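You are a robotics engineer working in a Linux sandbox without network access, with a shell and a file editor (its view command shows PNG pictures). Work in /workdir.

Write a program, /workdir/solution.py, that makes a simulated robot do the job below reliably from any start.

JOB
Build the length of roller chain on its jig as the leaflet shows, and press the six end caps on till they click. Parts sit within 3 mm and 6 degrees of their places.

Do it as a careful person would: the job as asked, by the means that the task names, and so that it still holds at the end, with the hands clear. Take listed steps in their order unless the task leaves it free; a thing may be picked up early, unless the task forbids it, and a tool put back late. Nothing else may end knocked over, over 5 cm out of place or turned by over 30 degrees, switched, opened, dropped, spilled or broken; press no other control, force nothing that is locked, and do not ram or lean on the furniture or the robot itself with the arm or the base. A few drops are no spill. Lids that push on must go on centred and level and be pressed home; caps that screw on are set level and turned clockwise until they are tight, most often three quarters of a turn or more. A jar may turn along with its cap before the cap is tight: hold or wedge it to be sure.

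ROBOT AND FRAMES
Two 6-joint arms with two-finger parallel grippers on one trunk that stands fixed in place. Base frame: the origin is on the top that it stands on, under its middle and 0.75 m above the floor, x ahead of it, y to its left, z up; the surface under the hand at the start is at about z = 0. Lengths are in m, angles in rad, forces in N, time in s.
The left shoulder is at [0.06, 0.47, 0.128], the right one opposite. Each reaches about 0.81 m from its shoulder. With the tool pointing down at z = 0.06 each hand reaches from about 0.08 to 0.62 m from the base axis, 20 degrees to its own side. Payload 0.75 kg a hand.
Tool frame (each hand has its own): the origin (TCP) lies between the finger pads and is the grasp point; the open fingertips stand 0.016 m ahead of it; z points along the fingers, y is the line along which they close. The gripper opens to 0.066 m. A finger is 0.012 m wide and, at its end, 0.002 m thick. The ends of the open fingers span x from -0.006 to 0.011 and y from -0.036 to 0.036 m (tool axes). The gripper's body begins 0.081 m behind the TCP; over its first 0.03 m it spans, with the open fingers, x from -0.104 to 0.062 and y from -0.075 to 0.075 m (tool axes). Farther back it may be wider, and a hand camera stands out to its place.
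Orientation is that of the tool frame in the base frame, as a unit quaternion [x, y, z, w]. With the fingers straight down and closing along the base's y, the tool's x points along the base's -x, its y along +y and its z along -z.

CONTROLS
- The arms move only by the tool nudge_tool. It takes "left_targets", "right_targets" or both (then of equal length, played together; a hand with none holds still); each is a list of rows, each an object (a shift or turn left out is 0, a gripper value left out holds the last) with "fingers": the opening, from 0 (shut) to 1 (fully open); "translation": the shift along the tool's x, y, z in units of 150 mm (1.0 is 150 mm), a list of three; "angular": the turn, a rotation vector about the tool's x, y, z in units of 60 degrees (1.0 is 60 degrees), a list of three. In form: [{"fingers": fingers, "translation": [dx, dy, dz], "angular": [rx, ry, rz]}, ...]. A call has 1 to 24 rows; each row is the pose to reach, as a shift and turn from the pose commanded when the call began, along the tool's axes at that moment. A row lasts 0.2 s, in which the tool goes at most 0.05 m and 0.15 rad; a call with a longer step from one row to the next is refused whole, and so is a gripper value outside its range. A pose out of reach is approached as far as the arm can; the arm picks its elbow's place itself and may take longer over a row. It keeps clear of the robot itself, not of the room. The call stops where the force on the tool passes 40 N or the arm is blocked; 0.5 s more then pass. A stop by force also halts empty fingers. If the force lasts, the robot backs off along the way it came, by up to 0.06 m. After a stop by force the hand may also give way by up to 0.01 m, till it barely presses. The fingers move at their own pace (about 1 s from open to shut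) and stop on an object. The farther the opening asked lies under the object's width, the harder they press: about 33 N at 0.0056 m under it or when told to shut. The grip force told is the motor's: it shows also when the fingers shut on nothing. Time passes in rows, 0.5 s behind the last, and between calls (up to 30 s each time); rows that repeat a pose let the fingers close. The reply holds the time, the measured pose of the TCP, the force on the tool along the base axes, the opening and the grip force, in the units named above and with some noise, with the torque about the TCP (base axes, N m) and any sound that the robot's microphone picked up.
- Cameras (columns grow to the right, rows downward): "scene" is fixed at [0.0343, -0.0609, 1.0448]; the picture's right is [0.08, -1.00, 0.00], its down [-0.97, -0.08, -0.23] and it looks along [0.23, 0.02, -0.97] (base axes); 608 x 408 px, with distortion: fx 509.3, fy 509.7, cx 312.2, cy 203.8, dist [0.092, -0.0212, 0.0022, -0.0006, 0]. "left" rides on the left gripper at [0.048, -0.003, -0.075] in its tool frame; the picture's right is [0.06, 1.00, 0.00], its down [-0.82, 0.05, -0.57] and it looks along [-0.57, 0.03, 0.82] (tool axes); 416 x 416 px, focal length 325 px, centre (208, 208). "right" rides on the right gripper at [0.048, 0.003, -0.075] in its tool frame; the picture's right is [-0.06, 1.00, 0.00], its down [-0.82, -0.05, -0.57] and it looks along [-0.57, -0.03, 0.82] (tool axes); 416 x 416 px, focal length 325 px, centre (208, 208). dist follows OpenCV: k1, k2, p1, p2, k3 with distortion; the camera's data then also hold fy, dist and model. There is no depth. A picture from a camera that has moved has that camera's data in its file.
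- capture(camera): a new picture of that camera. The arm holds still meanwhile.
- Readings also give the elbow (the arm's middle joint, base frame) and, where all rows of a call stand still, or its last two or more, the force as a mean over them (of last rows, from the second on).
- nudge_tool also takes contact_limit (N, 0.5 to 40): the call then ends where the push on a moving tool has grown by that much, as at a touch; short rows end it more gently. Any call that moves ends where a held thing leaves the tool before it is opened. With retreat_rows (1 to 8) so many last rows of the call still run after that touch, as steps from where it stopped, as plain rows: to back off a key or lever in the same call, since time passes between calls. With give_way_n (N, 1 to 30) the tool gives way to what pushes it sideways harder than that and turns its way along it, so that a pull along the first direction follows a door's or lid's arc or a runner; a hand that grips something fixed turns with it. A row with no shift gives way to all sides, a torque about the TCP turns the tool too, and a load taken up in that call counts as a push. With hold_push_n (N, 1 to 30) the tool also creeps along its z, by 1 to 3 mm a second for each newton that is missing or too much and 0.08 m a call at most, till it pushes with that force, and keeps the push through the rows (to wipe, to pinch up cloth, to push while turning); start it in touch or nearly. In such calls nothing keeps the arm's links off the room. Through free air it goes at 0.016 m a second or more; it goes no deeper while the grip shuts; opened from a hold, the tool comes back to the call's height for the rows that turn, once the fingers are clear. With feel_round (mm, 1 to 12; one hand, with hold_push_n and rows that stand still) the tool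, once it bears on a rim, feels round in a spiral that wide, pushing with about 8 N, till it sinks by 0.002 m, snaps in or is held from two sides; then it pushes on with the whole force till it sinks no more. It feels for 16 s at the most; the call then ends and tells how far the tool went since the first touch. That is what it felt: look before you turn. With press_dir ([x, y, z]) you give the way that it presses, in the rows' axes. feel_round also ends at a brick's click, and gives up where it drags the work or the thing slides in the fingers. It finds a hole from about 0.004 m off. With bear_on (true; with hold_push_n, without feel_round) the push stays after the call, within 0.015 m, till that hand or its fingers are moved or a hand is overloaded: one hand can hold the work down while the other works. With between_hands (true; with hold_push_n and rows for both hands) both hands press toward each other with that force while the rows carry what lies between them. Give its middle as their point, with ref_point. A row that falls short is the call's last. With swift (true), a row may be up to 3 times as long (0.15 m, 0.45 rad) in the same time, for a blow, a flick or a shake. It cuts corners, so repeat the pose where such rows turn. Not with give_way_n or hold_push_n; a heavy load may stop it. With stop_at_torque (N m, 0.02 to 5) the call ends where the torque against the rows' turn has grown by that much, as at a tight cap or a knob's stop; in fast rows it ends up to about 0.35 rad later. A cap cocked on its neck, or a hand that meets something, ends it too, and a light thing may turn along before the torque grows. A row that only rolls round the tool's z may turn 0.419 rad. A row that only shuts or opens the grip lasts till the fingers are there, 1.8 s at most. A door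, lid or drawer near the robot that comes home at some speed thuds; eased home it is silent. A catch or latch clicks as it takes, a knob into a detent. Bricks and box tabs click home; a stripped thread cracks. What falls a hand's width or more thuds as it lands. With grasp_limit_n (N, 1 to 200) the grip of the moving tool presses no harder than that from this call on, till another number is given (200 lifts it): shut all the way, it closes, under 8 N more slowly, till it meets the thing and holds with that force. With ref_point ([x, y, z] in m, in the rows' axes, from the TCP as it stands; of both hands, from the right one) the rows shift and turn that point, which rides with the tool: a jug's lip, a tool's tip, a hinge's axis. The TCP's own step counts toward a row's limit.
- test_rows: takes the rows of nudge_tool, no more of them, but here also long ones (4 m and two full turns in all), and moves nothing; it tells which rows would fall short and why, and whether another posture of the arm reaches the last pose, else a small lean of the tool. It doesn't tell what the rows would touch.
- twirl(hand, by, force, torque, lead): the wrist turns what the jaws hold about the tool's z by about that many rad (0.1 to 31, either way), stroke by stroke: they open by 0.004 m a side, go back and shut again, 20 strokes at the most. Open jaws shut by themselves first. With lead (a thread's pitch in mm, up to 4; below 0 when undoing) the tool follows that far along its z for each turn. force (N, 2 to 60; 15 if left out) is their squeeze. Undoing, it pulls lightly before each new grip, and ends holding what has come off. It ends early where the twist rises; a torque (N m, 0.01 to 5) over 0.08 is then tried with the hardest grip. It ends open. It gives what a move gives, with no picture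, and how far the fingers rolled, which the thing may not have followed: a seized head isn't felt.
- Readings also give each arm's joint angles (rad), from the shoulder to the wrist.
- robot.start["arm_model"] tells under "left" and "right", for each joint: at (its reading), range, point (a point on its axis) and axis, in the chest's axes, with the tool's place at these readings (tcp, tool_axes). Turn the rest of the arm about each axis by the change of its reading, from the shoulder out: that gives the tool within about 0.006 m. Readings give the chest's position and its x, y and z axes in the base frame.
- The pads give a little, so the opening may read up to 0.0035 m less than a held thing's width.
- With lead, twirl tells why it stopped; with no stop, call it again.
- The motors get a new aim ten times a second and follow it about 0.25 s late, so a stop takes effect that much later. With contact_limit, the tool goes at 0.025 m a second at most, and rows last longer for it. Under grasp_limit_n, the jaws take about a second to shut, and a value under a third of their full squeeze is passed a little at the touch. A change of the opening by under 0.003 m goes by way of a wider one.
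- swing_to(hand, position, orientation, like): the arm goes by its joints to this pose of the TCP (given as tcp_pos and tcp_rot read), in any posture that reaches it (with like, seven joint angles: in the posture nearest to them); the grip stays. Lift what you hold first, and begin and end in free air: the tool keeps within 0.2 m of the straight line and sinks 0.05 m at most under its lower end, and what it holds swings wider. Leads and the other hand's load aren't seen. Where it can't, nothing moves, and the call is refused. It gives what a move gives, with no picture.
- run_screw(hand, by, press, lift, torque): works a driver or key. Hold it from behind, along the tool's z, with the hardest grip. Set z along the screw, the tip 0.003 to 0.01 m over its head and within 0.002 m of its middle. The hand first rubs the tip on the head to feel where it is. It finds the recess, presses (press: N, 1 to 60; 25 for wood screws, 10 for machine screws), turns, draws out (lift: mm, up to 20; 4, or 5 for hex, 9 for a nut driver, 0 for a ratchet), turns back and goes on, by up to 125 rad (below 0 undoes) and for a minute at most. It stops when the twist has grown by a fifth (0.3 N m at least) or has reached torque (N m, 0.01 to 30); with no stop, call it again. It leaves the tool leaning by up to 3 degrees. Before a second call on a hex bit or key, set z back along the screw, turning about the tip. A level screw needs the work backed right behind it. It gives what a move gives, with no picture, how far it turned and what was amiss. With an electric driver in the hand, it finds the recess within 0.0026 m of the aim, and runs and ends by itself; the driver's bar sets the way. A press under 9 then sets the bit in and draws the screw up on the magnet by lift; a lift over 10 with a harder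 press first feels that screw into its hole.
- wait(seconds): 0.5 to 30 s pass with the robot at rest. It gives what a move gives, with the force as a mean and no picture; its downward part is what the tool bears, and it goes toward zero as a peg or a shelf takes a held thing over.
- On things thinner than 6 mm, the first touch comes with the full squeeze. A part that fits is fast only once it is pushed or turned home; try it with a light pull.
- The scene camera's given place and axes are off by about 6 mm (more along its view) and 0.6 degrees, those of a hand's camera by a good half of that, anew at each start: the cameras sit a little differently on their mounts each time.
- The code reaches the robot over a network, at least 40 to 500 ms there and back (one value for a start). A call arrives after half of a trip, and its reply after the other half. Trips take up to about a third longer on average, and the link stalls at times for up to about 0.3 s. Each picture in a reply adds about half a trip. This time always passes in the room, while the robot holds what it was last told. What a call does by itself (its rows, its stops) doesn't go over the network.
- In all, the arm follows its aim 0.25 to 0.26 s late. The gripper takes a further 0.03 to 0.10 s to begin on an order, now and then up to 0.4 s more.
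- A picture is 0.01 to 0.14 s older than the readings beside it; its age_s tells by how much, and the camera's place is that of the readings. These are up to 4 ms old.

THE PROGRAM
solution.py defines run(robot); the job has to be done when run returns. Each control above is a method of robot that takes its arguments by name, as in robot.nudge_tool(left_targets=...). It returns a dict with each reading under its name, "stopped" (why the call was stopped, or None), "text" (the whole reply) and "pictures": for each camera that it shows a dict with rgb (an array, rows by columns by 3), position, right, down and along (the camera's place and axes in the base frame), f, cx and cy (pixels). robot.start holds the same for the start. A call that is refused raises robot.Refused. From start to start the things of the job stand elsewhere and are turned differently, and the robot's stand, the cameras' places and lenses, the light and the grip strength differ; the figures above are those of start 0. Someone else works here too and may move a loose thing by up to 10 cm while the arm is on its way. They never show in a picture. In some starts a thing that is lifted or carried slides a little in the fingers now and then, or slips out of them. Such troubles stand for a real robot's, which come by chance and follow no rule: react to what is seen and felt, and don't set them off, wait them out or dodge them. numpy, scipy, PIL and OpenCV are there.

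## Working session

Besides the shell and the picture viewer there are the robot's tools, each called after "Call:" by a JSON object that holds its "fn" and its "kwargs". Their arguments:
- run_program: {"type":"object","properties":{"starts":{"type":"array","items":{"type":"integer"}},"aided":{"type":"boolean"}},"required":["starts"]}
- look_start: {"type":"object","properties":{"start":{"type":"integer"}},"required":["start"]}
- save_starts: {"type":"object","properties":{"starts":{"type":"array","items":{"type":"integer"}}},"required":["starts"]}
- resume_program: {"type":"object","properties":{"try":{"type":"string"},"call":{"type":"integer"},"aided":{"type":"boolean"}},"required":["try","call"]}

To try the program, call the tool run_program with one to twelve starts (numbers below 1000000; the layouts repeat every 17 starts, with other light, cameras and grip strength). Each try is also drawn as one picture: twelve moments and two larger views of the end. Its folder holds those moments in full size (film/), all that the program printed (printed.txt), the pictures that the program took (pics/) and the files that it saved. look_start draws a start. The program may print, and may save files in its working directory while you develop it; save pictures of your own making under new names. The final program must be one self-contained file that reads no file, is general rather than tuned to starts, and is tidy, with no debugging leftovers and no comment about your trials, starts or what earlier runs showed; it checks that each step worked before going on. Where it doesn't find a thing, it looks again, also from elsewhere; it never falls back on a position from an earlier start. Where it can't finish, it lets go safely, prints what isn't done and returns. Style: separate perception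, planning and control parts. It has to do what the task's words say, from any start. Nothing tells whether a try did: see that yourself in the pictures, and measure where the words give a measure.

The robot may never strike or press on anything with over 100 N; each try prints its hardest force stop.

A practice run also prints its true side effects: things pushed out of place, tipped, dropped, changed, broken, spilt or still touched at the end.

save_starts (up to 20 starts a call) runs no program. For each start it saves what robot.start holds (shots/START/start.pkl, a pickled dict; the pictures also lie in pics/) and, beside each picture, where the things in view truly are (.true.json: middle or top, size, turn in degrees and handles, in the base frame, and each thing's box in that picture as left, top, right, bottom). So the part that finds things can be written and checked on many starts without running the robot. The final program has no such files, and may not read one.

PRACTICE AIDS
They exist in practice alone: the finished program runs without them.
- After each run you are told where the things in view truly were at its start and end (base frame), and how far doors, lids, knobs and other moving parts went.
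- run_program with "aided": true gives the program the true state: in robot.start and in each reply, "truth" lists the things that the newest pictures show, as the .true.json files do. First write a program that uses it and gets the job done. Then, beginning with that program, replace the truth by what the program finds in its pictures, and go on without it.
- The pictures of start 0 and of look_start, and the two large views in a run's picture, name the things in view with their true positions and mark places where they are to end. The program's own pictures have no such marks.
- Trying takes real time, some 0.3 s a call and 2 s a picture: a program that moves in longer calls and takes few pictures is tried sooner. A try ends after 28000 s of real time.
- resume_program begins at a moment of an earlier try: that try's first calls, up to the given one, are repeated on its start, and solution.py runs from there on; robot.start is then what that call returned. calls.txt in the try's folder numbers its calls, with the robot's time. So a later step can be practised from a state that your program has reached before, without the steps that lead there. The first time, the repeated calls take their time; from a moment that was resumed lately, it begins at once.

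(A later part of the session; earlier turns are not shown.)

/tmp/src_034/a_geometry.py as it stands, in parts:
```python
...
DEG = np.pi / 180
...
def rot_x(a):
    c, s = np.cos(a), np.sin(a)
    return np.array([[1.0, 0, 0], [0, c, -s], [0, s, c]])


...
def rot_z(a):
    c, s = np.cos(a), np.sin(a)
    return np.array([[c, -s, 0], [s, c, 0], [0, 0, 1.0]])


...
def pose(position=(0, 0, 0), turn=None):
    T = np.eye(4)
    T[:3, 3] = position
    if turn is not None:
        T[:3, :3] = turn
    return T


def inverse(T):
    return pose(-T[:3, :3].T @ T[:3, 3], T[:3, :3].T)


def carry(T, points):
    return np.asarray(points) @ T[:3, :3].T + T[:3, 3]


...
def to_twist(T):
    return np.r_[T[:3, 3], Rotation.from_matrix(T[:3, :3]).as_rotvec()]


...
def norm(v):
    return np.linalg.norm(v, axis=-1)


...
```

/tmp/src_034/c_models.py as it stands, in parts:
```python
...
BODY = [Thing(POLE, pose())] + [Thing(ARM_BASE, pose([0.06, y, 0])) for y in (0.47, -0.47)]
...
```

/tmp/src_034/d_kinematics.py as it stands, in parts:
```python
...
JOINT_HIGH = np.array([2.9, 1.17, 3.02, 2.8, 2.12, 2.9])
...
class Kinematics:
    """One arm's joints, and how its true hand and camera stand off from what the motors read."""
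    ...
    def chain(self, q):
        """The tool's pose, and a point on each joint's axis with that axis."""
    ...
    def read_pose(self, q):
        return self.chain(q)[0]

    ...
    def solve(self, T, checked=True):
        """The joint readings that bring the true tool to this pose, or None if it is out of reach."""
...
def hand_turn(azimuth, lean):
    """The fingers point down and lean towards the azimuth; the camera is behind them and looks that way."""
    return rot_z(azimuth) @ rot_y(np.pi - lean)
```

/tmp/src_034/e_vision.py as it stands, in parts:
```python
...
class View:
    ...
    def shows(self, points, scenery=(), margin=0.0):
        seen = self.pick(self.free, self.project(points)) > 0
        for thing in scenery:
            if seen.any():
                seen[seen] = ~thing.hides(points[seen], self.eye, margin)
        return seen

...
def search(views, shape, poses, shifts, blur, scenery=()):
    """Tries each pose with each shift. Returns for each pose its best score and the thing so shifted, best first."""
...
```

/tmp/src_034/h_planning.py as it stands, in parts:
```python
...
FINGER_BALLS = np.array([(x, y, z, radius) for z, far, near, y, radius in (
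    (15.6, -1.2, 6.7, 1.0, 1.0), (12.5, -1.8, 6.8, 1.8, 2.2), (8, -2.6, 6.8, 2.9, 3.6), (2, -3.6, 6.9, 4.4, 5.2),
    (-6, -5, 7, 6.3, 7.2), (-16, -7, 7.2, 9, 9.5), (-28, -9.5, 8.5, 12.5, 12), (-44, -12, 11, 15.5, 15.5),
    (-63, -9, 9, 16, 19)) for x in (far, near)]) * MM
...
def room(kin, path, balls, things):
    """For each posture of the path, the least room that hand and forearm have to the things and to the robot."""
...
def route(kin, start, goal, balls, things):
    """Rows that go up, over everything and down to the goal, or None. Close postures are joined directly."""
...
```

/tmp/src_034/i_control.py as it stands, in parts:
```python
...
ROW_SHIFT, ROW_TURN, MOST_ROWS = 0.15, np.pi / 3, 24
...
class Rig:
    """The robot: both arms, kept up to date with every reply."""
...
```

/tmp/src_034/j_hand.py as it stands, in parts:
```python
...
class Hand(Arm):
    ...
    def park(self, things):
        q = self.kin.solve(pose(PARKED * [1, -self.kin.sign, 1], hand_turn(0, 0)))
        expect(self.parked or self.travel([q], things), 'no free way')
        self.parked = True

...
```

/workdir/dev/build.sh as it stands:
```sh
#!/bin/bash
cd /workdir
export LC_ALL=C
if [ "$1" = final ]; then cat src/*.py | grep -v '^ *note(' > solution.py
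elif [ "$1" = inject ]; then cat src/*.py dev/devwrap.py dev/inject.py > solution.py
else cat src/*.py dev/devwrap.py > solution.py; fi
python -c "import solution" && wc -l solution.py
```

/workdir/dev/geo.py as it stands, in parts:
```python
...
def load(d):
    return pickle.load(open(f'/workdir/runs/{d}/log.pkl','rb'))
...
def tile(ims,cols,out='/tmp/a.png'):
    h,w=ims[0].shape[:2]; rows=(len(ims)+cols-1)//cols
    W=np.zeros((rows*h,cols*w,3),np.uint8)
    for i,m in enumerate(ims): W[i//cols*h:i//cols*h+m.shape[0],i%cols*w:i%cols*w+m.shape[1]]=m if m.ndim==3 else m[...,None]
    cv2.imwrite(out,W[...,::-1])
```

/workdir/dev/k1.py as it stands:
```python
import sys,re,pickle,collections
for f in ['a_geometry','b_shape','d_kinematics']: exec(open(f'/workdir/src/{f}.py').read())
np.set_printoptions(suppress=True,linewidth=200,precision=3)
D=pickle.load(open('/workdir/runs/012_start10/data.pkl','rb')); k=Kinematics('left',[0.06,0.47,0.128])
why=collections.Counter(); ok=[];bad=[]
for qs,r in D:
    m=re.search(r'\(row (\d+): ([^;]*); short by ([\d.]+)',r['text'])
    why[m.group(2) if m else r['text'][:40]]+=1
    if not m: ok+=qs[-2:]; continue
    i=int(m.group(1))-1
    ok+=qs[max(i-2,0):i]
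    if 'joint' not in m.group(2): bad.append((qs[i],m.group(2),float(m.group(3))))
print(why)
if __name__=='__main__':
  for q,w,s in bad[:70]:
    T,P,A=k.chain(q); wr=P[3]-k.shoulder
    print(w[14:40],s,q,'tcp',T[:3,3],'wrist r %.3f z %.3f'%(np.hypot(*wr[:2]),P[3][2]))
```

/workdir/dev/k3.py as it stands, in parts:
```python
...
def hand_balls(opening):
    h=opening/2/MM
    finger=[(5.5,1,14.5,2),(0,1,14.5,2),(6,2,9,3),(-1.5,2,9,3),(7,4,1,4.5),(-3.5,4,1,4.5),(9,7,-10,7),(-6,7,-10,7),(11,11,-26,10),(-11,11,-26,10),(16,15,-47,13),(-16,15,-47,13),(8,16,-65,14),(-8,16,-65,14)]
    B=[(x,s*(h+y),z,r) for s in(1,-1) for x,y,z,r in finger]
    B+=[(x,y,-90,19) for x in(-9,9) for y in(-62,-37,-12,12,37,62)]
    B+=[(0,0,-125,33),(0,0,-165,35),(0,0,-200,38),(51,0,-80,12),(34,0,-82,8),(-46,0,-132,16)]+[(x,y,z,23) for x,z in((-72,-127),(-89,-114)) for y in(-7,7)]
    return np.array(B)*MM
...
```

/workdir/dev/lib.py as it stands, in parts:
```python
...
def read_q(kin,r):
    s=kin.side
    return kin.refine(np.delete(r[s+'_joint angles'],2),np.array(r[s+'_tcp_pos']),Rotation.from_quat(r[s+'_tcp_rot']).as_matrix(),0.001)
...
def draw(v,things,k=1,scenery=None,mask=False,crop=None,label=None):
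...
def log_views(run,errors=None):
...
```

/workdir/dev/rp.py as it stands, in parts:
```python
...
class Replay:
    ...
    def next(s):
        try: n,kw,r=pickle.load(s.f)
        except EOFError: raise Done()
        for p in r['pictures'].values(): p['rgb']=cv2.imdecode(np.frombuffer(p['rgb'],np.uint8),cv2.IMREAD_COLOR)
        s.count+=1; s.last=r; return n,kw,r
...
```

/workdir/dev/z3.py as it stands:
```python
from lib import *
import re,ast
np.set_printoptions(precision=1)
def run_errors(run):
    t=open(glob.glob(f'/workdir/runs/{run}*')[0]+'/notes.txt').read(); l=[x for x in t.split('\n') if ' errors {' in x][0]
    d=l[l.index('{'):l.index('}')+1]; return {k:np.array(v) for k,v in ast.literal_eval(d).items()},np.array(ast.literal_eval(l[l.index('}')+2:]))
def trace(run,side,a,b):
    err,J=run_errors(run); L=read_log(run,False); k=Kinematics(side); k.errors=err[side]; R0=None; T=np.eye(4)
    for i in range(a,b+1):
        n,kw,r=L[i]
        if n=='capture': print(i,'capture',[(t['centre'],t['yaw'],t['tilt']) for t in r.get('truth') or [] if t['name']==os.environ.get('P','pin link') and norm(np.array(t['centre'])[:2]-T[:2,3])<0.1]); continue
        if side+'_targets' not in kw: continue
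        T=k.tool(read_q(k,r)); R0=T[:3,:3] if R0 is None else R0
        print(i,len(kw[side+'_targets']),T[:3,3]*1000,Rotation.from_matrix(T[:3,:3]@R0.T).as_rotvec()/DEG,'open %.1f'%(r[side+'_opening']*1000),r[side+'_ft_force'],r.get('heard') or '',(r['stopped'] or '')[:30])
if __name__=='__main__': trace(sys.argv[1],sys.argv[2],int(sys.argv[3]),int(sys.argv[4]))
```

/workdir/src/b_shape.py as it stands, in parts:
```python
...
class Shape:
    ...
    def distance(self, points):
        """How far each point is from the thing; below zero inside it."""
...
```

```bash
cd /workdir; dev/build.sh; grep -n "BODY\b" src/*.py | head; grep -n "CHANCE =" src/*.py; sed -n 1,200p src/c_models.py | grep -n -B2 -A8 "^BODY"
```

```text
2234 solution.py
src/c_models.py:166:BODY = [Thing(POLE, pose())] + [Thing(ARM_BASE, pose([0.06, y, 0])) for y in (0.47, -0.47)]
src/g_find.py:111:    things = [thing for thing in things if thing not in BODY and thing.shape is not LEAFLET]
src/g_find.py:232:        return BODY + [self.leaflet] * (self.leaflet is not None) + self.loose + built
src/h_planning.py:43:    chains, things = [kin.chain(q) for q in path], list(things) + BODY[:1]
src/a_geometry.py:11:CHANCE = np.random.default_rng(0)
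164-
165-ARM_BASE = post_shape('arm base', (106, 8), (70, 130))
166:BODY = [Thing(POLE, pose())] + [Thing(ARM_BASE, pose([0.06, y, 0])) for y in (0.47, -0.47)]
167-
168-
169-def gaps(points, radii, things, enough=0.03):
170-    """How much room each ball has to the table and to the things; exact only up to what is enough."""
171-    flat, radii = points.reshape(-1, 3), np.broadcast_to(radii, points.shape[:-1]).ravel()
172-    room = np.minimum(flat[:, 2] - radii, enough)
173-    low, high = flat.min(0) - radii.max() - enough, flat.max(0) + radii.max() + enough
174-    for thing in things:
```

Call:
{"fn": "run_program", "kwargs": {"starts": [323], "aided": true}}

```text
start 323: the program ran to its end; ended at 2787 s after 1376 calls; force stops 0; side effects: none; picture: runs/036_start323/film.png
truly, at the start (base frame, m): pin link middle [0.425, 0.288, 0.073], turned -9.0 degrees; outer plate middle [0.132, 0.271, 0.025], turned -78.0 degrees; pin link middle [0.433, 0.144, 0.073], turned 50.0 degrees; outer plate middle [0.146, 0.202, 0.025], turned -78.0 degrees; pin link middle [0.374, -0.101, 0.073], turned 12.0 degrees; outer plate middle [0.161, 0.134, 0.025], turned -78.0 degrees; inner link middle [0.216, 0.083, 0.008], turned 177.0 degrees; inner link middle [0.323, -0.176, 0.007], turned -31.0 degrees; conveyor roller middle [0.273, -0.332, 0.07], turned -75.0 degrees; conveyor roller middle [0.29, -0.395, 0.07], turned -75.0 degrees; conveyor roller middle [0.307, -0.457, 0.07], turned -75.0 degrees; conveyor roller middle [0.331, -0.316, 0.07], turned -75.0 degrees; conveyor roller middle [0.348, -0.379, 0.07], turned -75.0 degrees; conveyor roller middle [0.365, -0.442, 0.07], turned -75.0 degrees; end cap middle [0.175, -0.358,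 0.023], turned -75.0 degrees; end cap middle [0.192, -0.421, 0.023], turned -75.0 degrees
truly, at the end (base frame, m): pin link middle [0.26, -0.1, 0.084], turned 90.0 degrees; outer plate middle [0.26, -0.036, 0.037], turned 90.0 degrees; pin link middle [0.26, -0.036, 0.084], turned 91.0 degrees; outer plate middle [0.26, -0.099, 0.037], turned 90.0 degrees; pin link middle [0.26, -0.163, 0.084], turned -90.0 degrees; outer plate middle [0.26, -0.163, 0.037], turned -90.0 degrees; inner link middle [0.26, -0.068, 0.029], turned -90.0 degrees; inner link middle [0.26, -0.132, 0.029], turned -90.0 degrees; conveyor roller middle [0.26, -0.052, 0.092], turned -48.0 degrees; conveyor roller middle [0.26, -0.115, 0.092], turned 98.0 degrees; conveyor roller middle [0.261, -0.179, 0.092], turned 58.0 degrees; conveyor roller middle [0.26, -0.021, 0.092], turned 113.0 degrees; conveyor roller middle [0.26, -0.084, 0.092], turned 90.0 degrees; conveyor roller middle [0.26, -0.147, 0.092], turned 122.0 degrees; end cap middle [0.26, -0.02, 0.154], turned 59.0 degrees; end cap middle [0.26, -0.116, 0.154], turned -175.0 degrees
Setback: the fingers do not get down to the inner link
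Setback: the inner link lies badly in the fingers
Setback: the end cap is not as it seemed
The chain is built.
calls 1376 real 2663 cpu 193
```

```bash
cd /workdir; cat > solution.py <<'EOF'
import pickle
def run(robot):
    print(robot.start['text'][:1800])
    pickle.dump({k: v for k, v in robot.start.items()}, open('st.pkl', 'wb'))
EOF
```

```text
(no output)
```

Call:
{"fn": "resume_program", "kwargs": {"try": "035_start323", "call": 137, "aided": true}}

```text
start 323: the program ran to its end; ended at 344 s after 0 calls; force stops 0; side effects: none; picture: runs/037_start323/film.png
truly, at the start (base frame, m): pin link middle [0.425, 0.288, 0.073], turned -9.0 degrees; outer plate middle [0.132, 0.271, 0.025], turned -78.0 degrees; pin link middle [0.433, 0.144, 0.073], turned 50.0 degrees; outer plate middle [0.146, 0.202, 0.025], turned -78.0 degrees; pin link middle [0.374, -0.101, 0.073], turned 12.0 degrees; outer plate middle [0.161, 0.134, 0.025], turned -78.0 degrees; inner link middle [0.216, 0.083, 0.008], turned 177.0 degrees; inner link middle [0.323, -0.176, 0.007], turned -31.0 degrees; conveyor roller middle [0.273, -0.332, 0.07], turned -75.0 degrees; conveyor roller middle [0.29, -0.395, 0.07], turned -75.0 degrees; conveyor roller middle [0.307, -0.457, 0.07], turned -75.0 degrees; conveyor roller middle [0.331, -0.316, 0.07], turned -75.0 degrees; conveyor roller middle [0.348, -0.379, 0.07], turned -75.0 degrees; conveyor roller middle [0.365, -0.442, 0.07], turned -75.0 degrees; end cap middle [0.175, -0.358, 0.023], turned -75.0 degrees; end cap middle [0.192, -0.421, 0.023], turned -75.0 degrees
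truly, at the end (base frame, m): pin link middle [0.425, 0.288, 0.073], turned -9.0 degrees; outer plate middle [0.132, 0.271, 0.025], turned -78.0 degrees; pin link middle [0.433, 0.144, 0.073], turned 50.0 degrees; outer plate middle [0.146, 0.202, 0.025], turned -78.0 degrees; pin link middle [0.374, -0.101, 0.073], turned 12.0 degrees; outer plate middle [0.161, 0.134, 0.025], turned -78.0 degrees; inner link middle [0.216, 0.083, 0.008], turned 177.0 degrees; inner link middle [0.323, -0.176, 0.007], turned -31.0 degrees; conveyor roller middle [0.273, -0.332, 0.07], turned -75.0 degrees; conveyor roller middle [0.29, -0.395, 0.07], turned -75.0 degrees; conveyor roller middle [0.307, -0.457, 0.07], turned -75.0 degrees; conveyor roller middle [0.331, -0.316, 0.07], turned -75.0 degrees; conveyor roller middle [0.348, -0.379, 0.07], turned -75.0 degrees; conveyor roller middle [0.365, -0.442, 0.07], turned -75.0 degrees; end cap middle [0.175, -0.358, 0.023], turned -75.0 degrees; end cap middle [0.192, -0.421, 0.023], turned -75.0 degrees
time: 344.2
left_tcp_pos: [0.288, 0.4564, 0.2992]
left_tcp_rot: [-0.007, 1.0, 0.02, -0.01]
left_ft_force: [2.1, -0.1, -1.5]
left_wrist_torque: [-0.08, -0.12, -0.02]
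left_opening: 0.066
left_gripper_force: 0.1
left_joint angles: [0.093, -0.387, 0.0, 1.723, -0.04, 1.833, 0.096]
left_elbow: [0.0019, 0.475, 0.4279]
right_tcp_pos: [-0.0963, -0.0861, 0.204]
right_tcp_rot: [-0.039, 0.996, -0.021, 0.073]
right_ft_force: [-0.9, 2.4, -4.4]
right_wrist_torque: [0.26, 0.03, 0.03]
right_opening: 0.066
right_gripper_force: 0.0
right_joint angles: [2.014, 0.253, 0.0, 1.323, -0.119, 1.662, 1.93]
right_elbow: [0.003, -0.3501, 0.4028]
right hand out of reach, approached as far as the arm can: row 2 (row 2: the arm would meet the robot's body; short by 0.02 m and 0.087 rad)
right joints allow a turn about the tool's z of: [0.0, -0.524]
chest position: [-0.0001, -0.0, 0.1281]
chest axes: [[1.0, 0.0, 0.0], [0.0, 1.0, 0.0], [0.0, 0.0, 1.0]]
```

```bash
cd /workdir; grep -n "POLE" src/*.py; sed -n 150,181p src/c_models.py; grep -n "def post_shape" -A8 src/*.py; cat dev/nearbase.py | head -70
```

```text
src/c_models.py:131:POLE = post_shape('pole', (66, 28), (48, 75), (22, 1000))
src/c_models.py:166:BODY = [Thing(POLE, pose())] + [Thing(ARM_BASE, pose([0.06, y, 0])) for y in (0.47, -0.47)]
        return [carry(self.pose, points) for points in self.shape.solids]

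    def distance(self, points):
        return self.shape.distance(carry(inverse(self.pose), points))

    def hides(self, points, eye, margin):
        ray = eye - points
        along = np.clip(((self.middle - points) * ray).sum(1) / (ray * ray).sum(1), 0, 1)
        hidden = norm(points + along[:, None] * ray - self.middle) < self.shape.radius + max(margin, 0)
        if hidden.any():
            to_own = inverse(self.pose)
            hidden[hidden] = self.shape.hides(carry(to_own, points[hidden]), carry(to_own, eye), margin)
        return hidden


ARM_BASE = post_shape('arm base', (106, 8), (70, 130))
BODY = [Thing(POLE, pose())] + [Thing(ARM_BASE, pose([0.06, y, 0])) for y in (0.47, -0.47)]


def gaps(points, radii, things, enough=0.03):
    """How much room each ball has to the table and to the things; exact only up to what is enough."""
    flat, radii = points.reshape(-1, 3), np.broadcast_to(radii, points.shape[:-1]).ravel()
    room = np.minimum(flat[:, 2] - radii, enough)
    low, high = flat.min(0) - radii.max() - enough, flat.max(0) + radii.max() + enough
    for thing in things:
        corners = carry(thing.pose, thing.shape.corners)
        own_low, own_high = corners.min(0), corners.max(0)
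        if np.all(own_low < high) and np.all(own_high > low):
            near = np.flatnonzero(np.maximum(own_low - flat, flat - own_high).max(1) < radii + enough)
            if len(near):
                room[near] = np.minimum(room[near], thing.distance(flat[near]) - radii[near])
    return room.reshape(points.shape[:-1])
src/c_models.py:119:def post_shape(name, *levels):
src/c_models.py-120-    """Upright cylinders on one axis, each given by its radius and its height."""
src/c_models.py-121-    shape = Shape(name)
src/c_models.py-122-    for radius, height in levels:
src/c_models.py-123-        shape.add_rod(0, 0, radius, 0, height, 0)
src/c_models.py-124-    return shape.finish()
src/c_models.py-125-
src/c_models.py-126-
src/c_models.py-127-PIN_LINK, INNER_LINK, OUTER_PLATE = pin_link_shape(), inner_link_shape(), outer_plate_shape()


def _build(self):
    if self.scene is None: self.survey()
    sc = self.scene
    part = min(sc.loose, key=lambda p: norm(p.middle[:2] - [0.06, 0.47]))
    order = [s[0] for s in STEPS]
    for s in sc.slots: s.filled = s.checked = order.index(s.shape) < order.index(part.shape)
    self.latest = part, sc.due[0]
    move, views = self.plan()
    hand = self.use(move.kin)
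    hold = move.start.hold(move.kin, move.grasp)
    print(part.shape.name, move.part.middle * 1000, 'cost %.1f open %.0f' % (move.cost, hold.opening * 1000), round(np.arccos(-move.grasp.pose[2, 2]) / DEG), carry(move.grasp.pose, move.grasp.pinch) * 1000)
    self.pick(hand, move, views)
    hand.rise(); print('PICKED', hand.look_at_load())
Job.build = _build
MOST_SETBACKS = 2
```

```bash
cd /workdir; ls runs/037_start323 runs/036_start323; ls runs/*/log.pkl | wc -l; du -sh runs; cat dev/c6.py | head -50; cat dev/lib.py | head -60
```

```text
runs/036_start323:
calls.txt
film
film.png
log.pkl
notes.txt
pics
printed.txt
solution.py

runs/037_start323:
calls.txt
film
film.png
printed.txt
solution.py
st.pkl
98
12G	runs
from x5 import *
from x1 import views_range
from z3 import run_errors
run='029_start187'
kins,V,sc=scene_of(run,484,557,(0,1,2))
_,W,_=views_range(run,452,460)
p=min((p for p in sc.loose if p.shape is INNER_LINK),key=lambda p:norm(p.middle[:2]-[0.217,0.082]))
print(np.round(p.pose,2),p.middle*1000)
L=read_log(run,False); k=kins[1]
for i in (461,472,483):
    T=k.tool(read_q(k,L[i][2])); b=hand_balls(L[i][2]['right_opening']); P=carry(T,b[:,:3])
    print(i,np.round(T[:3,:3].T,2).tolist(),L[i][2]['right_opening'])
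    for t in sc.things:
        d=t.distance(P)-b[:,3]
        if d.min()<0.012: print('   ',t.shape.name,np.round(t.middle*1000),'%.1f'%(d.min()*1000),b[d.argmin()]*1000)
    print('    table',(P[:,2]-b[:,3]).min()*1000,b[(P[:,2]-b[:,3]).argmin()]*1000)
tile([draw(v,[p]+sc.trays,1) for v in W],3)
"""Loads the sources into this namespace, plus helpers for logs."""
import sys, glob, pickle, time, os
sys.path.insert(0,'/workdir/dev')
for _f in sorted(glob.glob('/workdir/src/*.py')): exec(compile(open(_f).read(),_f,'exec'))
from geo import tile
note=lambda *a: None
np.set_printoptions(suppress=True,linewidth=200,precision=2)
CAL10 = dict(left=[2.9,-0.5,-1.3,1.4,0.5,0.7, -0.8,1.4,5.4,10.7,7.5,-3.5, 5.3,1.3,2.3,2.5,-5.5,0.1],
           right=[-2.7,1.3,0,0.5,-1.6,0.5, 10.6,-12.5,-2.5,-49.7,25.4,16.5, 2.3,1.9,1.2,-4.4,13.0,0.9])
def cam_pose(p):
    return pose(p['position'],Rotation.from_matrix(np.array([p['right'],p['down'],p['along']]).T).as_matrix())
def read_q(kin,r):
    s=kin.side
    return kin.refine(np.delete(r[s+'_joint angles'],2),np.array(r[s+'_tcp_pos']),Rotation.from_quat(r[s+'_tcp_rot']).as_matrix(),0.001)
def old_views(run,kins=None):
    L=pickle.load(open(f'/workdir/runs/{run}/log.pkl','rb'))
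    if kins is None:
        kins={s:Kinematics(s) for s in SIDES}
        st=L[0][2] if 'left' in L[0][2].get('pictures',{}) else pickle.load(open('/workdir/shots/%s/start.pkl'%run.split('start')[1],'rb'))
        for s,k in kins.items(): k.given_mount=inverse(k.read_pose(read_q(k,st)))@cam_pose(st['pictures'][s])
    out=[]; last=L[0][2]
    for i,(n,kw,r) in enumerate(L):
        if n=='capture':
            s=kw['camera']
            if s=='scene': continue
            k=kins[s]; p=r['pictures'][s]; T=cam_pose(p)@inverse(k.given_mount)
            v=View(p,k,k.refine(read_q(k,last),T[:3,3],T[:3,:3],0.0001),last[s+'_opening']); v.truth=r.get('truth'); v.n=i; v.opening=last[s+'_opening']; v.raw=p['rgb']; out.append(v)
        elif 'left_tcp_pos' in r: last=r
    return kins,out
def draw(v,things,k=1,scenery=None,mask=False,crop=None,label=None):
    im=cv2.resize(getattr(v,'raw',v.rgb),None,fx=k,fy=k,interpolation=cv2.INTER_CUBIC)
    if mask:
        m=cv2.resize(v.free,None,fx=k,fy=k,interpolation=cv2.INTER_NEAREST); im[cv2.morphologyEx(m,cv2.MORPH_GRADIENT,np.ones((2,2),np.uint8))>0]=(255,0,0)
    for t in things:
        for u in v.project(carry(t.pose,v.edges(t,things if scenery is None else scenery)[0])): cv2.circle(im,tuple(np.round(((u+0.5)*k-0.5)*16).astype(int)),8 if k<2 else 14,(0,255,0),-1,cv2.LINE_AA,4)
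    if crop is not None:
        c=np.clip((v.project(np.array(crop[0]))*k).astype(int),crop[1]//2,416*k-crop[1]//2); h=crop[1]//2
        im=im[c[1]-h:c[1]+h,c[0]-h:c[0]+h]
    im=np.ascontiguousarray(im[::-1,::-1])
    cv2.putText(im,str(getattr(v,'n','')) if label is None else label,(3,14),0,0.5,(255,0,0),1)
    return im
def read_log(run,decode=True):
    d=run if os.path.isdir(run) else glob.glob(f'/workdir/runs/{run}*')[0]
    f=open(d+'/log.pkl','rb'); L=[]
    while True:
        try: n,kw,r=pickle.load(f)
        except Exception: return L
        if decode:
            for p in r['pictures'].values(): p['rgb']=cv2.imdecode(np.frombuffer(p['rgb'],np.uint8),cv2.IMREAD_COLOR)
        L.append((n,kw,r))
def log_views(run,errors=None):
    L=read_log(run); st=L[0][2]; kins={s:Kinematics(s) for s in SIDES}; out=[]; last=st; truth={}
    for s,k in kins.items():
        k.given_mount=inverse(k.read_pose(read_q(k,st)))@cam_pose(st['pictures'][s])
        if errors is not None: k.errors=errors[s]
    for i,(n,kw,r) in enumerate(L):
        for t in r.get('truth') or []: truth[(t['name'],round(t['centre'][0]*100),round(t['centre'][1]*100))]=t
        if n=='capture' and kw['camera']!='scene':
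            s=kw['camera']; k=kins[s]; p=r['pictures'][s]; T=cam_pose(p)@inverse(k.given_mount)
            v=View(p,k,k.refine(read_q(k,last),T[:3,3],T[:3,:3],0.0001),last[s+'_opening']); v.truth=r.get('truth'); v.n=i; v.raw=p['rgb']; out.append(v)
```

```bash
cd /workdir/dev; cat > d1.py <<'EOF'
from lib import *
st=pickle.load(open('/workdir/runs/037_start323/st.pkl','rb'))
k=Kinematics('right'); q=read_q(k,st); T=k.read_pose(q); b=hand_balls(0.066); P=carry(T,b[:,:3])
d=BODY[0].distance(P)-b[:,3]
for i in np.argsort(d)[:6]: print(b[i]*1000,P[i]*1000,'gap %.1f'%(d[i]*1000))
_,pts,_=k.chain(q); print('elbow',pts[2],'wrist',pts[3])
print(q, JOINT_HIGH)
print(room(k,[q],b,[]))
EOF
python d1.py; cat k3.py | head -60; grep -h "meet the robot" ../runs/*/notes.txt | wc -l
```

```text
[ -89.    7. -114.   31.] [-25.82 -67.82 329.2 ] gap 19.6
[ -72.    7. -127.   31.] [-44.5  -68.73 339.6 ] gap 28.9
[ -89.   -7. -114.   31.] [-24.77 -81.76 329.87] gap 32.4
[ -72.   -7. -127.   31.] [-43.45 -82.68 340.27] gap 40.4
[ -46.    0. -132.   24.] [-70.35 -77.64 341.13] gap 58.8
[ -9.  62. -90.  26.] [-105.31  -20.41  291.33] gap 59.3
elbow [ 0.   -0.35  0.4 ] wrist [-0.13 -0.08  0.4 ]
[ 2.01  0.25  1.32 -0.12  1.66  1.93] [2.9  1.17 3.02 2.8  2.12 2.9 ]
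[0.02]
from k1 import *
from scipy.optimize import minimize
def hand_balls(opening):
    h=opening/2/MM
    finger=[(5.5,1,14.5,2),(0,1,14.5,2),(6,2,9,3),(-1.5,2,9,3),(7,4,1,4.5),(-3.5,4,1,4.5),(9,7,-10,7),(-6,7,-10,7),(11,11,-26,10),(-11,11,-26,10),(16,15,-47,13),(-16,15,-47,13),(8,16,-65,14),(-8,16,-65,14)]
    B=[(x,s*(h+y),z,r) for s in(1,-1) for x,y,z,r in finger]
    B+=[(x,y,-90,19) for x in(-9,9) for y in(-62,-37,-12,12,37,62)]
    B+=[(0,0,-125,33),(0,0,-165,35),(0,0,-200,38),(51,0,-80,12),(34,0,-82,8),(-46,0,-132,16)]+[(x,y,z,23) for x,z in((-72,-127),(-89,-114)) for y in(-7,7)]
    return np.array(B)*MM
B=hand_balls(0.066)
Q=np.array(ok+[b[0] for b in bad]); y=np.r_[np.ones(len(ok)),-np.ones(len(bad))]
X=np.array([carry(k.read_pose(q),B[:,:3]) for q in Q]); E=np.array([k.chain(q)[1][2] for q in Q])
def cyl(X,c,r,h):
    g=np.stack([np.hypot(X[...,0]-c[0],X[...,1]-c[1])-r,X[...,2]-h],-1); return (norm(np.maximum(g,0))+np.minimum(g.max(-1),0)-B[:,3]).min(1)
def parts(p):
    a=k.shoulder; u=unit(np.array([rot_z(-q[0])@rot_y(q[1])@UP for q in Q]))[:,None]; t=np.clip(((X-a)*u).sum(-1),0,0.3)
    return np.array([cyl(X,(0.06,0.47),p[0],p[1]),cyl(X,(0.06,0.47),p[2],p[3]),(norm(X-a-t[...,None]*u)-B[:,3]).min(1)-p[4],cyl(X,(0,0),p[5],p[6]),cyl(X,(0,0),p[7],2)])
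def loss(p): return np.logaddexp(0,-y*parts(p/100).min(0)/0.004).sum()
best=None
for p0 in ([11,3,7,15,4,7,10,3],[12,8,5,16,3,8,5,4],[9,12,13,2,3,6,15,2]):
    r=minimize(loss,np.array(p0,float),method='Powell'); d=parts(r.x/100); m=d.min(0)
    print(r.fun,r.x,'bad max',np.sort(m[y<0])[-6:],'ok min',np.sort(m[y>0])[:8],np.bincount(d[:,y<0].argmin(0)))
X=np.array([carry(k.read_pose(q),B[:,:3]) for q in [[1.014,-.577,2.738,-.399,.823,1.234]]]); Q=np.array([[1.014,-.577,2.738,-.399,.823,1.234]]); print(parts(r.x/100).T)
17
```

```bash
cd /workdir/dev; grep -l test_rows *.py; cat k1.py | head -30; cat $(grep -l test_rows *.py | tail -1) | head -60; grep -h "meet the robot" ../runs/*/notes.txt | cut -c1-150 | head -5; grep -c "meet the robot" ../runs/*/notes.txt | grep -v ":0"
```

```text
e9run.py
g1.py
p1run.py
p2run.py
import sys,re,pickle,collections
for f in ['a_geometry','b_shape','d_kinematics']: exec(open(f'/workdir/src/{f}.py').read())
np.set_printoptions(suppress=True,linewidth=200,precision=3)
D=pickle.load(open('/workdir/runs/012_start10/data.pkl','rb')); k=Kinematics('left',[0.06,0.47,0.128])
why=collections.Counter(); ok=[];bad=[]
for qs,r in D:
    m=re.search(r'\(row (\d+): ([^;]*); short by ([\d.]+)',r['text'])
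    why[m.group(2) if m else r['text'][:40]]+=1
    if not m: ok+=qs[-2:]; continue
    i=int(m.group(1))-1
    ok+=qs[max(i-2,0):i]
    if 'joint' not in m.group(2): bad.append((qs[i],m.group(2),float(m.group(3))))
print(why)
if __name__=='__main__':
  for q,w,s in bad[:70]:
    T,P,A=k.chain(q); wr=P[3]-k.shoulder
    print(w[14:40],s,q,'tcp',T[:3,3],'wrist r %.3f z %.3f'%(np.hypot(*wr[:2]),P[3][2]))


import re, pickle
def run(robot):
    rig=Rig(robot,Hand); arm=rig.arms[0]; k=arm.kin
    rng=np.random.default_rng(5); out=[]
    def test(poses,f):
        start=inverse(k.read_pose(arm.q+arm.slack)); rows=[]
        for T in poses:
            t=to_twist(start@T)
            rows.append({'translation':(t[:3]/ROW_SHIFT).tolist(),'angular':(t[3:]/ROW_TURN).tolist(),'fingers':f})
        try: txt=robot.test_rows(left_targets=rows)['text']
        except robot.Refused as e: return None,'REFUSED '+str(e)
        m=re.search(r'\(row (\d+): ([^;]*);',txt)
        return (int(m.group(1))-1,m.group(2)) if m else (len(rows),'ok')
    for actual in (1.0,0.3):
      arm.set_fingers(actual*0.066)
      n=0
      while n<230:
        a=rng.uniform(-130,10)*DEG; z=rng.choice([0.018,0.018,0.03,0.06,0.1,0.14]); f=float(rng.choice([0.0,0.3,0.6,1.0]))
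        R=rot_z(rng.uniform(0,2*np.pi))@rot_x(rng.choice([0,0,1])*rng.uniform(-20,20)*DEG)@hand_turn(0,rng.uniform(-55,65)*DEG)
        P=lambda r,h=z: pose([0.06+r*np.cos(a),0.47+r*np.sin(a),h],R)
        if any(k.solve(P(r,h)) is None for r,h in ((0.25,0.2),(0.25,z),(0.18,z),(0.14,z))): continue
        if (carry(P(0.2),hand_balls(f*0.066)[:,:3])[:,2]-hand_balls(f*0.066)[:,3]).min()<0: continue
        n+=1
        rs=np.arange(0.25,0.045,-0.01)
        i,why=test([P(0.25,0.2)]+[P(r) for r in rs],f)
        if i is None or i<2 or i>len(rs): out.append((a,z,f,actual,R,None,why,i)); continue
        fine=np.arange(rs[i-2]+0.002,rs[i-1]-0.0101,-0.001)[:21]
        j,why2=test([P(0.25,0.2),P(0.25)]+[P(r) for r in fine],f)
        out.append((a,z,f,actual,R,fine[min(j-2,len(fine)-1)] if j is not None and j>=2 else None,why2,i))
    pickle.dump(out,open('probe.pkl','wb'))
    from collections import Counter
    print(Counter(o[6] for o in out))
#1509    !! None ["left hand out of reach, approached as far as the arm can: row 7 (row 7: the arm would meet the robot's body; short by 0.007 m and 0
#446    !! None ["left hand out of reach, approached as far as the arm can: row 4 (row 4: the arm would meet the robot's body; short by 0.003 m and 0.
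#529    !! None ["left hand out of reach, approached as far as the arm can: row 3 (row 3: the arm would meet the robot's body; short by 0.003 m and 0.
#380    !! None ["left hand out of reach, approached as far as the arm can: row 10 (row 10: the arm would meet the robot's body; short by 0.015 m and 
#476    !! None ["left hand out of reach, approached as far as the arm can: row 8 (row 8: the arm would meet the robot's body; short by 0.007 m and 0.
../runs/024_start154/notes.txt:1
../runs/024_start163/notes.txt:2
../runs/025_start179/notes.txt:5
../runs/025_start180/notes.txt:2
../runs/025_start186/notes.txt:1
../runs/029_start196/notes.txt:6
```

```bash
cd /workdir; cat > dev/p6run.py <<'EOF'


import re, pickle
def note(*a): pass
def run(robot):
    rig=Rig(robot,Hand); rng=np.random.default_rng(5); out=[]
    for arm in rig.arms:
        arm.park([])
    for arm in rig.arms:
      k=arm.kin; b=hand_balls(0.066)
      def test(poses):
        start=inverse(k.read_pose(arm.q+arm.slack)); rows=[]
        for T in poses:
            t=to_twist(start@T)
            rows.append({'translation':(t[:3]/ROW_SHIFT).tolist(),'angular':(t[3:]/ROW_TURN).tolist()})
        try: txt=robot.test_rows(**{arm.side+'_targets':rows})['text']
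        except robot.Refused as e: return None,'REFUSED '+str(e)
        m=re.search(r'\(row (\d+): ([^;]*);',txt)
        return (int(m.group(1))-1,m.group(2)) if m else (len(rows),'ok')
      n=0
      while n<90:
        a=-k.sign*rng.uniform(-40,170)*DEG; z=rng.choice([0.02,0.06,0.12,0.2,0.2,0.25,0.3])
        R=rot_z(rng.uniform(0,2*np.pi))@rot_x(rng.choice([0,0,1])*rng.uniform(-20,20)*DEG)@hand_turn(0,rng.uniform(-35,45)*DEG)
        P=lambda r: pose([r*np.cos(a),r*np.sin(a),z],R)
        rs=np.arange(0.3,0.0,-0.005); qs=[k.solve(P(r)) for r in rs]
        gap=[None if q is None else room(k,[q],b,[])[0] for q in qs]
        pg=[(BODY[0].distance(carry(P(r),b[:,:3]))-b[:,3]).min() for r in rs]
        first=next(i for i,g in enumerate(pg) if g<0.06); last=next((i for i,g in enumerate(pg) if g<-0.01),len(rs)-1)
        if any(q is None for q in qs[first:last+1]) or (carry(P(0.2),b[:,:3])[:,2]-b[:,3]).min()<0: continue
        if room(k,[qs[first]],b,[])[0]<0.002: continue
        way=route(k,arm.q,qs[first],b,[])
        if way is None: continue
        way=[k.read_pose(way[i]) for i in np.linspace(0,len(way)-1,8).round().astype(int)[1:]]
        rr=np.linspace(rs[first],rs[last],18)[1:]
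        i,why=test(way+[P(r) for r in rr]); n+=1
        if i is None or i<len(way): out.append((arm.side,None,None,why,i)); continue
        i-=len(way)
        out.append((arm.side,P(([rs[first]]+list(rr))[i]),P(rr[i]) if i<len(rr) else None,why,i))
    pickle.dump(out,open('probe.pkl','wb'))
    from collections import Counter
    print(Counter((o[3][:50],o[1] is None) for o in out))
EOF
export LC_ALL=C; cat src/*.py dev/p6run.py > solution.py
```

```text
(no output)
```

Call:
{"fn": "run_program", "kwargs": {"starts": [0], "aided": true}}

```text
start 0: the program ran to its end; ended at 78 s after 182 calls; force stops 0; side effects: none; picture: runs/038_start0/film.png
truly, at the start (base frame, m): pin link middle [0.425, 0.288, 0.073], turned -9.0 degrees; outer plate middle [0.132, 0.271, 0.025], turned -78.0 degrees; pin link middle [0.433, 0.144, 0.073], turned 50.0 degrees; outer plate middle [0.146, 0.202, 0.025], turned -78.0 degrees; pin link middle [0.374, -0.101, 0.073], turned 12.0 degrees; outer plate middle [0.161, 0.134, 0.025], turned -78.0 degrees; inner link middle [0.216, 0.083, 0.008], turned 177.0 degrees; inner link middle [0.323, -0.176, 0.007], turned -31.0 degrees; conveyor roller middle [0.273, -0.332, 0.07], turned -75.0 degrees; conveyor roller middle [0.29, -0.395, 0.07], turned -75.0 degrees; conveyor roller middle [0.307, -0.457, 0.07], turned -75.0 degrees; conveyor roller middle [0.331, -0.316, 0.07], turned -75.0 degrees; conveyor roller middle [0.348, -0.379, 0.07], turned -75.0 degrees; conveyor roller middle [0.365, -0.442, 0.07], turned -75.0 degrees; end cap middle [0.175, -0.358, 0.023], turned -75.0 degrees; end cap middle [0.192, -0.421, 0.023], turned -75.0 degrees
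truly, at the end (base frame, m): pin link middle [0.425, 0.288, 0.073], turned -9.0 degrees; outer plate middle [0.132, 0.271, 0.025], turned -78.0 degrees; pin link middle [0.433, 0.144, 0.073], turned 50.0 degrees; outer plate middle [0.146, 0.202, 0.025], turned -78.0 degrees; pin link middle [0.374, -0.101, 0.073], turned 12.0 degrees; outer plate middle [0.161, 0.134, 0.025], turned -78.0 degrees; inner link middle [0.216, 0.083, 0.008], turned 177.0 degrees; inner link middle [0.323, -0.176, 0.007], turned -31.0 degrees; conveyor roller middle [0.273, -0.332, 0.07], turned -75.0 degrees; conveyor roller middle [0.29, -0.395, 0.07], turned -75.0 degrees; conveyor roller middle [0.307, -0.457, 0.07], turned -75.0 degrees; conveyor roller middle [0.331, -0.316, 0.07], turned -75.0 degrees; conveyor roller middle [0.348, -0.379, 0.07], turned -75.0 degrees; conveyor roller middle [0.365, -0.442, 0.07], turned -75.0 degrees; end cap middle [0.175, -0.358, 0.023], turned -75.0 degrees; end cap middle [0.192, -0.421, 0.023], turned -75.0 degrees
Counter({('ok', False): 83, ('joint 6 at its end (1 is at the shoulder)', True): 49, ("the arm would meet the robot's body", False): 36, ("the arm would meet the robot's body", True): 10, ('joint 5, 6 at its end (1 is at the shoulder)', True): 1, ("the arm can't take that pose from this posture", True): 1})
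```

```bash
cd /workdir/dev; cat > d2.py <<'EOF'
from lib import *
D=pickle.load(open('/workdir/runs/038_start0/probe.pkl','rb')); b=hand_balls(0.066)
def gap(T):
    P=carry(T,b[:,:3]); d=BODY[0].distance(P)-b[:,3]; i=d.argmin(); return d[i]*1000,b[i]*1000,P[i]*1000
rows=[]
for side,ok,bad,why,i in D:
    if ok is None: continue
    if bad is None: continue
    g=gap(ok); h=gap(bad); rows.append((h[0],side,'ok %.1f bad %.1f'%(g[0],h[0]),h[1].round(),h[2].round(),'tcp',(bad[:3,3]*1000).round(),i))
for r in sorted(rows,key=lambda r:-r[0]): print(*r[1:])
print('never balked:')
for side,ok,bad,why,i in D:
    if ok is not None and bad is None: g=gap(ok); print('(%.0f z%.0f a%.0f)'%(g[0],g[2][2],np.degrees(np.arctan2(g[2][1],g[2][0]))),end=' ')
EOF
python d2.py
```

```text
right ok 55.6 bad 51.6 [  9. -62. -90.  26.] [-94. -34. 403.] tcp [-112.  -67.  300.] 0
left ok 48.7 bad 44.5 [ -89.    7. -114.   31.] [-90.  39. 333.] tcp [-108.   92.  200.] 2
left ok 36.8 bad 32.7 [ -89.    7. -114.   31.] [-80.  31. 262.] tcp [-106.   44.  120.] 5
left ok 30.5 bad 26.4 [ -89.   -7. -114.   31.] [-65.  46. 442.] tcp [-88.  59. 300.] 6
left ok 26.7 bad 22.6 [ -89.    7. -114.   31.] [-72.  22. 191.] tcp [-96.  80.  60.] 7
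right ok 25.3 bad 20.0 [ -89.    7. -114.   31.] [-25. -69. 337.] tcp [-63. -40. 200.] 6
right ok 23.2 bad 19.2 [  9. -62. -90.  26.] [-66. -11. 207.] tcp [-70. -78. 120.] 8
right ok 18.9 bad 14.8 [ -89.    7. -114.   31.] [-58. -36. 196.] tcp [-177.  -66.  120.] 9
right ok 18.0 bad 13.9 [  9. -62. -90.  26.] [-50. -36. 210.] tcp [-102.  -71.  120.] 9
left ok 12.3 bad 8.5 [  9.  62. -90.  26.] [-49.  28. 338.] tcp [-30.  90. 250.] 10
right ok 11.9 bad 7.5 [-12.  48. -44.  16.] [-22. -39. 168.] tcp [ -1. -80. 120.] 11
left ok 10.5 bad 6.6 [ -89.   -7. -114.   31.] [ -6.  59. 392.] tcp [-32.  47. 250.] 11
left ok 7.2 bad 2.8 [ -89.    7. -114.   31.] [-40.  38. 166.] tcp [-153.  117.  120.] 12
left ok 3.1 bad -0.7 [ -2. -35.  12.   2.] [-10.  21. 197.] tcp [ -3.  57. 200.] 13
right ok 3.0 bad -1.1 [  9. -62. -90.  26.] [-39. -26. 150.] tcp [-76. -76.  60.] 13
left ok 2.1 bad -2.4 [ -1. -34.  16.   1.] [38. 27. 46.] tcp [61.  1. 60.] 14
right ok -1.4 bad -5.8 [ -89.   -7. -114.   31.] [ 42. -22. 201.] tcp [ 35. -55.  60.] 15
left ok -3.9 bad -7.2 [ -72.    7. -127.   31.] [-21.  41. 250.] tcp [ 34.  78. 120.] 15
left ok -3.1 bad -7.8 [ -2. -35.  12.   2.] [42.  1. 50.] tcp [ 57. -32.  60.] 15
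right ok -3.2 bad -7.8 [  7. -35.  12.   2.] [ 16. -39.  52.] tcp [ 52. -47.  60.] 15
left ok -5.7 bad -7.9 [  7. -42. -16.  10.] [ 43. -21.  77.] tcp [74.  7. 60.] 15
right ok -4.5 bad -8.0 [  7. -36.   8.   4.] [ 12. -13. 115.] tcp [ 45.   3. 120.] 15
right ok -5.9 bad -8.2 [  7.  42. -16.  10.] [-48. -44.  29.] tcp [-58. -87.  20.] 15
left ok -2.8 bad -8.4 [ 51.   0. -80.  19.] [22. 24. 99.] tcp [59. 62. 20.] 15
right ok -5.6 bad -8.8 [  7.  42. -16.  10.] [ 38. -29.  76.] tcp [ 20. -67.  60.] 15
right ok -3.7 bad -8.9 [  9. -62. -90.  26.] [-38. -11. 118.] tcp [-112.  -67.   60.] 15
right ok -4.8 bad -8.9 [ -9.  62. -90.  26.] [-15. -36. 254.] tcp [-96. -87. 200.] 15
left ok -8.9 bad -8.9 [ -89.   -7. -114.   31.] [ 34. -28.  97.] tcp [144.  26.  20.] 15
right ok -8.0 bad -10.4 [   0.    0. -200.   50.] [ 61.   5. 198.] tcp [ 77. -86.  20.] 16
left ok -7.0 bad -10.4 [  9.  49. -63.  19.] [47. 25. 82.] tcp [98. 21. 20.] 16
right ok -8.7 bad -10.8 [-4. 37.  2.  5.] [ 57. -19.  18.] tcp [85.  7. 20.] 16
left ok -7.0 bad -11.4 [ -9. -49. -63.  19.] [49. 22. 80.] tcp [103.  23.  20.] 16
right ok -7.5 bad -12.0 [  7.  42. -16.  10.] [ 26. -37.  70.] tcp [ 23. -82.  60.] 16
right ok -7.3 bad -12.4 [  9.  49. -63.  19.] [47. 26. 78.] tcp [95. 55. 20.] 16
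right ok -8.4 bad -12.5 [ 7. 39. -6.  7.] [ 57. -21.  23.] tcp [ 97. -25.  20.] 16
right ok -9.6 bad -14.4 [ -9.  49. -63.  19.] [52. -1. 77.] tcp [101. -30.  20.] 16
never balked:
(-10 z342 a110) (-12 z444 a49) (-11 z240 a40) (-14 z338 a117) (-12 z289 a91) (-11 z210 a12) (-10 z332 a-5) (-13 z250 a68) (-11 z11 a144) (-11 z291 a21) (-12 z78 a-18) (-11 z319 a20) (-15 z291 a55) (-14 z217 a69) (-12 z217 a32) (-11 z210 a81) (-10 z272 a-2) (-15 z294 a12) (-12 z11 a62) (-10 z437 a-32) (-11 z324 a98) (-11 z256 a-59) (-13 z397 a56) (-12 z290 a91) (-11 z363 a94) (-11 z490 a46) (-14 z233 a47) (-12 z290 a54) (-10 z325 a89) (-11 z292 a13) (-14 z209 a110) (-11 z270 a35) (-10 z275 a67) (-11 z245 a28) (-13 z338 a112) (-12 z212 a33) (-12 z121 a65) (-10 z279 a6) (-15 z343 a54) (-15 z390 a105) (-13 z98 a-70) (-13 z292 a59) (-10 z290 a-56) (-14 z219 a-93) (-11 z361 a16) (-12 z381 a-48) (-13 z286 a-110) (-13 z314 a37) (-13 z129 a-80) (-12 z290 a-62) (-12 z204 a76) (-13 z390 a-117) (-13 z105 a29) (-12 z390 a-119) (-12 z500 a-30) (-13 z372 a-119) (-13 z84 a-21) (-14 z207 a-78) (-13 z424 a-102) (-12 z387 a-173) (-13 z386 a26) (-13 z210 a-17) (-10 z345 a-125) (-13 z381 a-95) (-11 z329 a-69) (-10 z340 a-4) (-11 z388 a-13) (-12 z144 a20) (-13 z337 a-122) (-11 z279 a-12) (-11 z389 a-71) (-11 z21 a-78) (-12 z182 a-62) (-12 z231 a11) (-12 z474 a-61) (-11 z438 a-55) (-10 z69 a-36) (-13 z290 a-44) (-10 z11 a-30) (-12 z89 a-48) (-12 z363 a-110) (-14 z278 a-87) (-13 z203 a-86) 
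```

```bash
cd /workdir/dev; cat > d3.py <<'EOF'
from lib import *
from scipy.optimize import minimize
D=pickle.load(open('/workdir/runs/038_start0/probe.pkl','rb')); b=hand_balls(0.066)
rad=b[:,3]-0.007*(np.arange(len(b))>=2*len(FINGER_BALLS))
X=[];y=[]
for side,ok,bad,why,i in D:
    if ok is None: continue
    if i>0: X.append(carry(ok,b[:,:3])); y.append(1)
    if bad is not None: X.append(carry(bad,b[:,:3])); y.append(-1)
X=np.array(X); y=np.array(y)
def seg(a,c,r):
    u=c-a; t=np.clip(((X-a)@u)/(u@u),0,1); return (norm(X-a-t[...,None]*u)-rad).min(1)-r
def cyl(c,r,h):
    g=np.stack([np.hypot(X[...,0]-c[0],X[...,1]-c[1])-r,X[...,2]-h],-1); return (norm(np.maximum(g,0))+np.minimum(g.max(-1),0)-rad).min(1)
def parts(p):
    p=p/100
    return np.array([seg(np.r_[p[0],p[1],0.1],np.r_[p[2],p[3],0.6],p[4]),cyl((p[5],0),p[6],p[7]),cyl((0,0),p[8],0.025)])
loss=lambda p: np.logaddexp(0,-y*parts(p).min(0)/0.002).sum()
for p0 in ([0,0,-5,0,2,0,4.5,7,6],[-3,0,-3,0,2,0,4,7,6],[-1,0,-9,0,2,0,4,7,6]):
    r=minimize(loss,np.array(p0,float),method='Powell'); d=parts(r.x); m=d.min(0)
    print('%.1f'%r.fun,r.x,'bad max',np.sort(m[y<0])[-6:]*1000,'ok min',np.sort(m[y>0])[:8]*1000,np.bincount(d[:,y<0].argmin(0)))
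EOF
python d3.py
cat > d4.py <<'EOF'
from lib import *
kins,V,_=log_views('036_start323')[:3]
S=[]
for v in V[:70]:
    pts=np.array([[0,0,z] for z in (0.05,0.12,0.2)])
    if v.shows(pts).sum()>=2: S.append(v)
print([v.n for v in S])
im=tile([draw(v,[BODY[0]],1) for v in S[:9]],3)
EOF
sed -n 60,80p lib.py; python d4.py; grep -n "def tile" -A10 geo.py
```

```text
47.9 [  0.18   0.13 -17.59  -0.52   1.62  -0.15   4.36   6.11  -2.33] bad max [2.64 3.26 3.27 3.76 5.   5.58] ok min [-9.45 -5.95 -4.69 -2.36 -1.91 -0.85 -0.41  0.25] [21 15]
47.9 [  0.19   0.12 -17.61  -0.5    1.62  -0.15   4.36   6.11  -2.33] bad max [2.68 3.27 3.28 3.7  5.03 5.58] ok min [-9.4  -5.94 -4.7  -2.34 -1.91 -0.86 -0.41  0.25] [21 15]
47.9 [  0.19   0.13 -17.62  -0.52   1.62  -0.14   4.35   6.11  -2.33] bad max [2.67 3.29 3.33 3.69 5.06 5.59] ok min [-9.33 -5.89 -4.74 -2.37 -1.9  -0.85 -0.4   0.25] [21 15]
            v=View(p,k,k.refine(read_q(k,last),T[:3,3],T[:3,:3],0.0001),last[s+'_opening']); v.truth=r.get('truth'); v.n=i; v.raw=p['rgb']; out.append(v)
        elif 'left_tcp_pos' in r: last=r
    return kins,out,list(truth.values())
def top(a): return np.ascontiguousarray(a[::-1,::-1])
def survey(n):
    d=glob.glob(f'/workdir/runs/01[56]_start{n}')[0]
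    err,J=pickle.load(open(d+'/cal.pkl','rb'))
    kins,V,truth=log_views(d,err)
    return kins,V,truth,Thing(JIG,J)
def survey2(n):
    d=glob.glob(f'/workdir/runs/01[56]_start{n}')[0]
    err,P=pickle.load(open(f'/tmp/cal2_{n}.pkl','rb'))
    kins,V,truth=log_views(d,err)
    return kins,V,truth,[Thing(s,T) for s,T in zip((JIG,PLATE_TRAY,ROLLER_TRAY,LEAFLET),P)]
[26, 99, 101, 139, 141]
24:def tile(ims,cols,out='/tmp/a.png'):
25-    h,w=ims[0].shape[:2]; rows=(len(ims)+cols-1)//cols
26-    W=np.zeros((rows*h,cols*w,3),np.uint8)
27-    for i,m in enumerate(ims): W[i//cols*h:i//cols*h+m.shape[0],i%cols*w:i%cols*w+m.shape[1]]=m if m.ndim==3 else m[...,None]
28-    cv2.imwrite(out,W[...,::-1])
```

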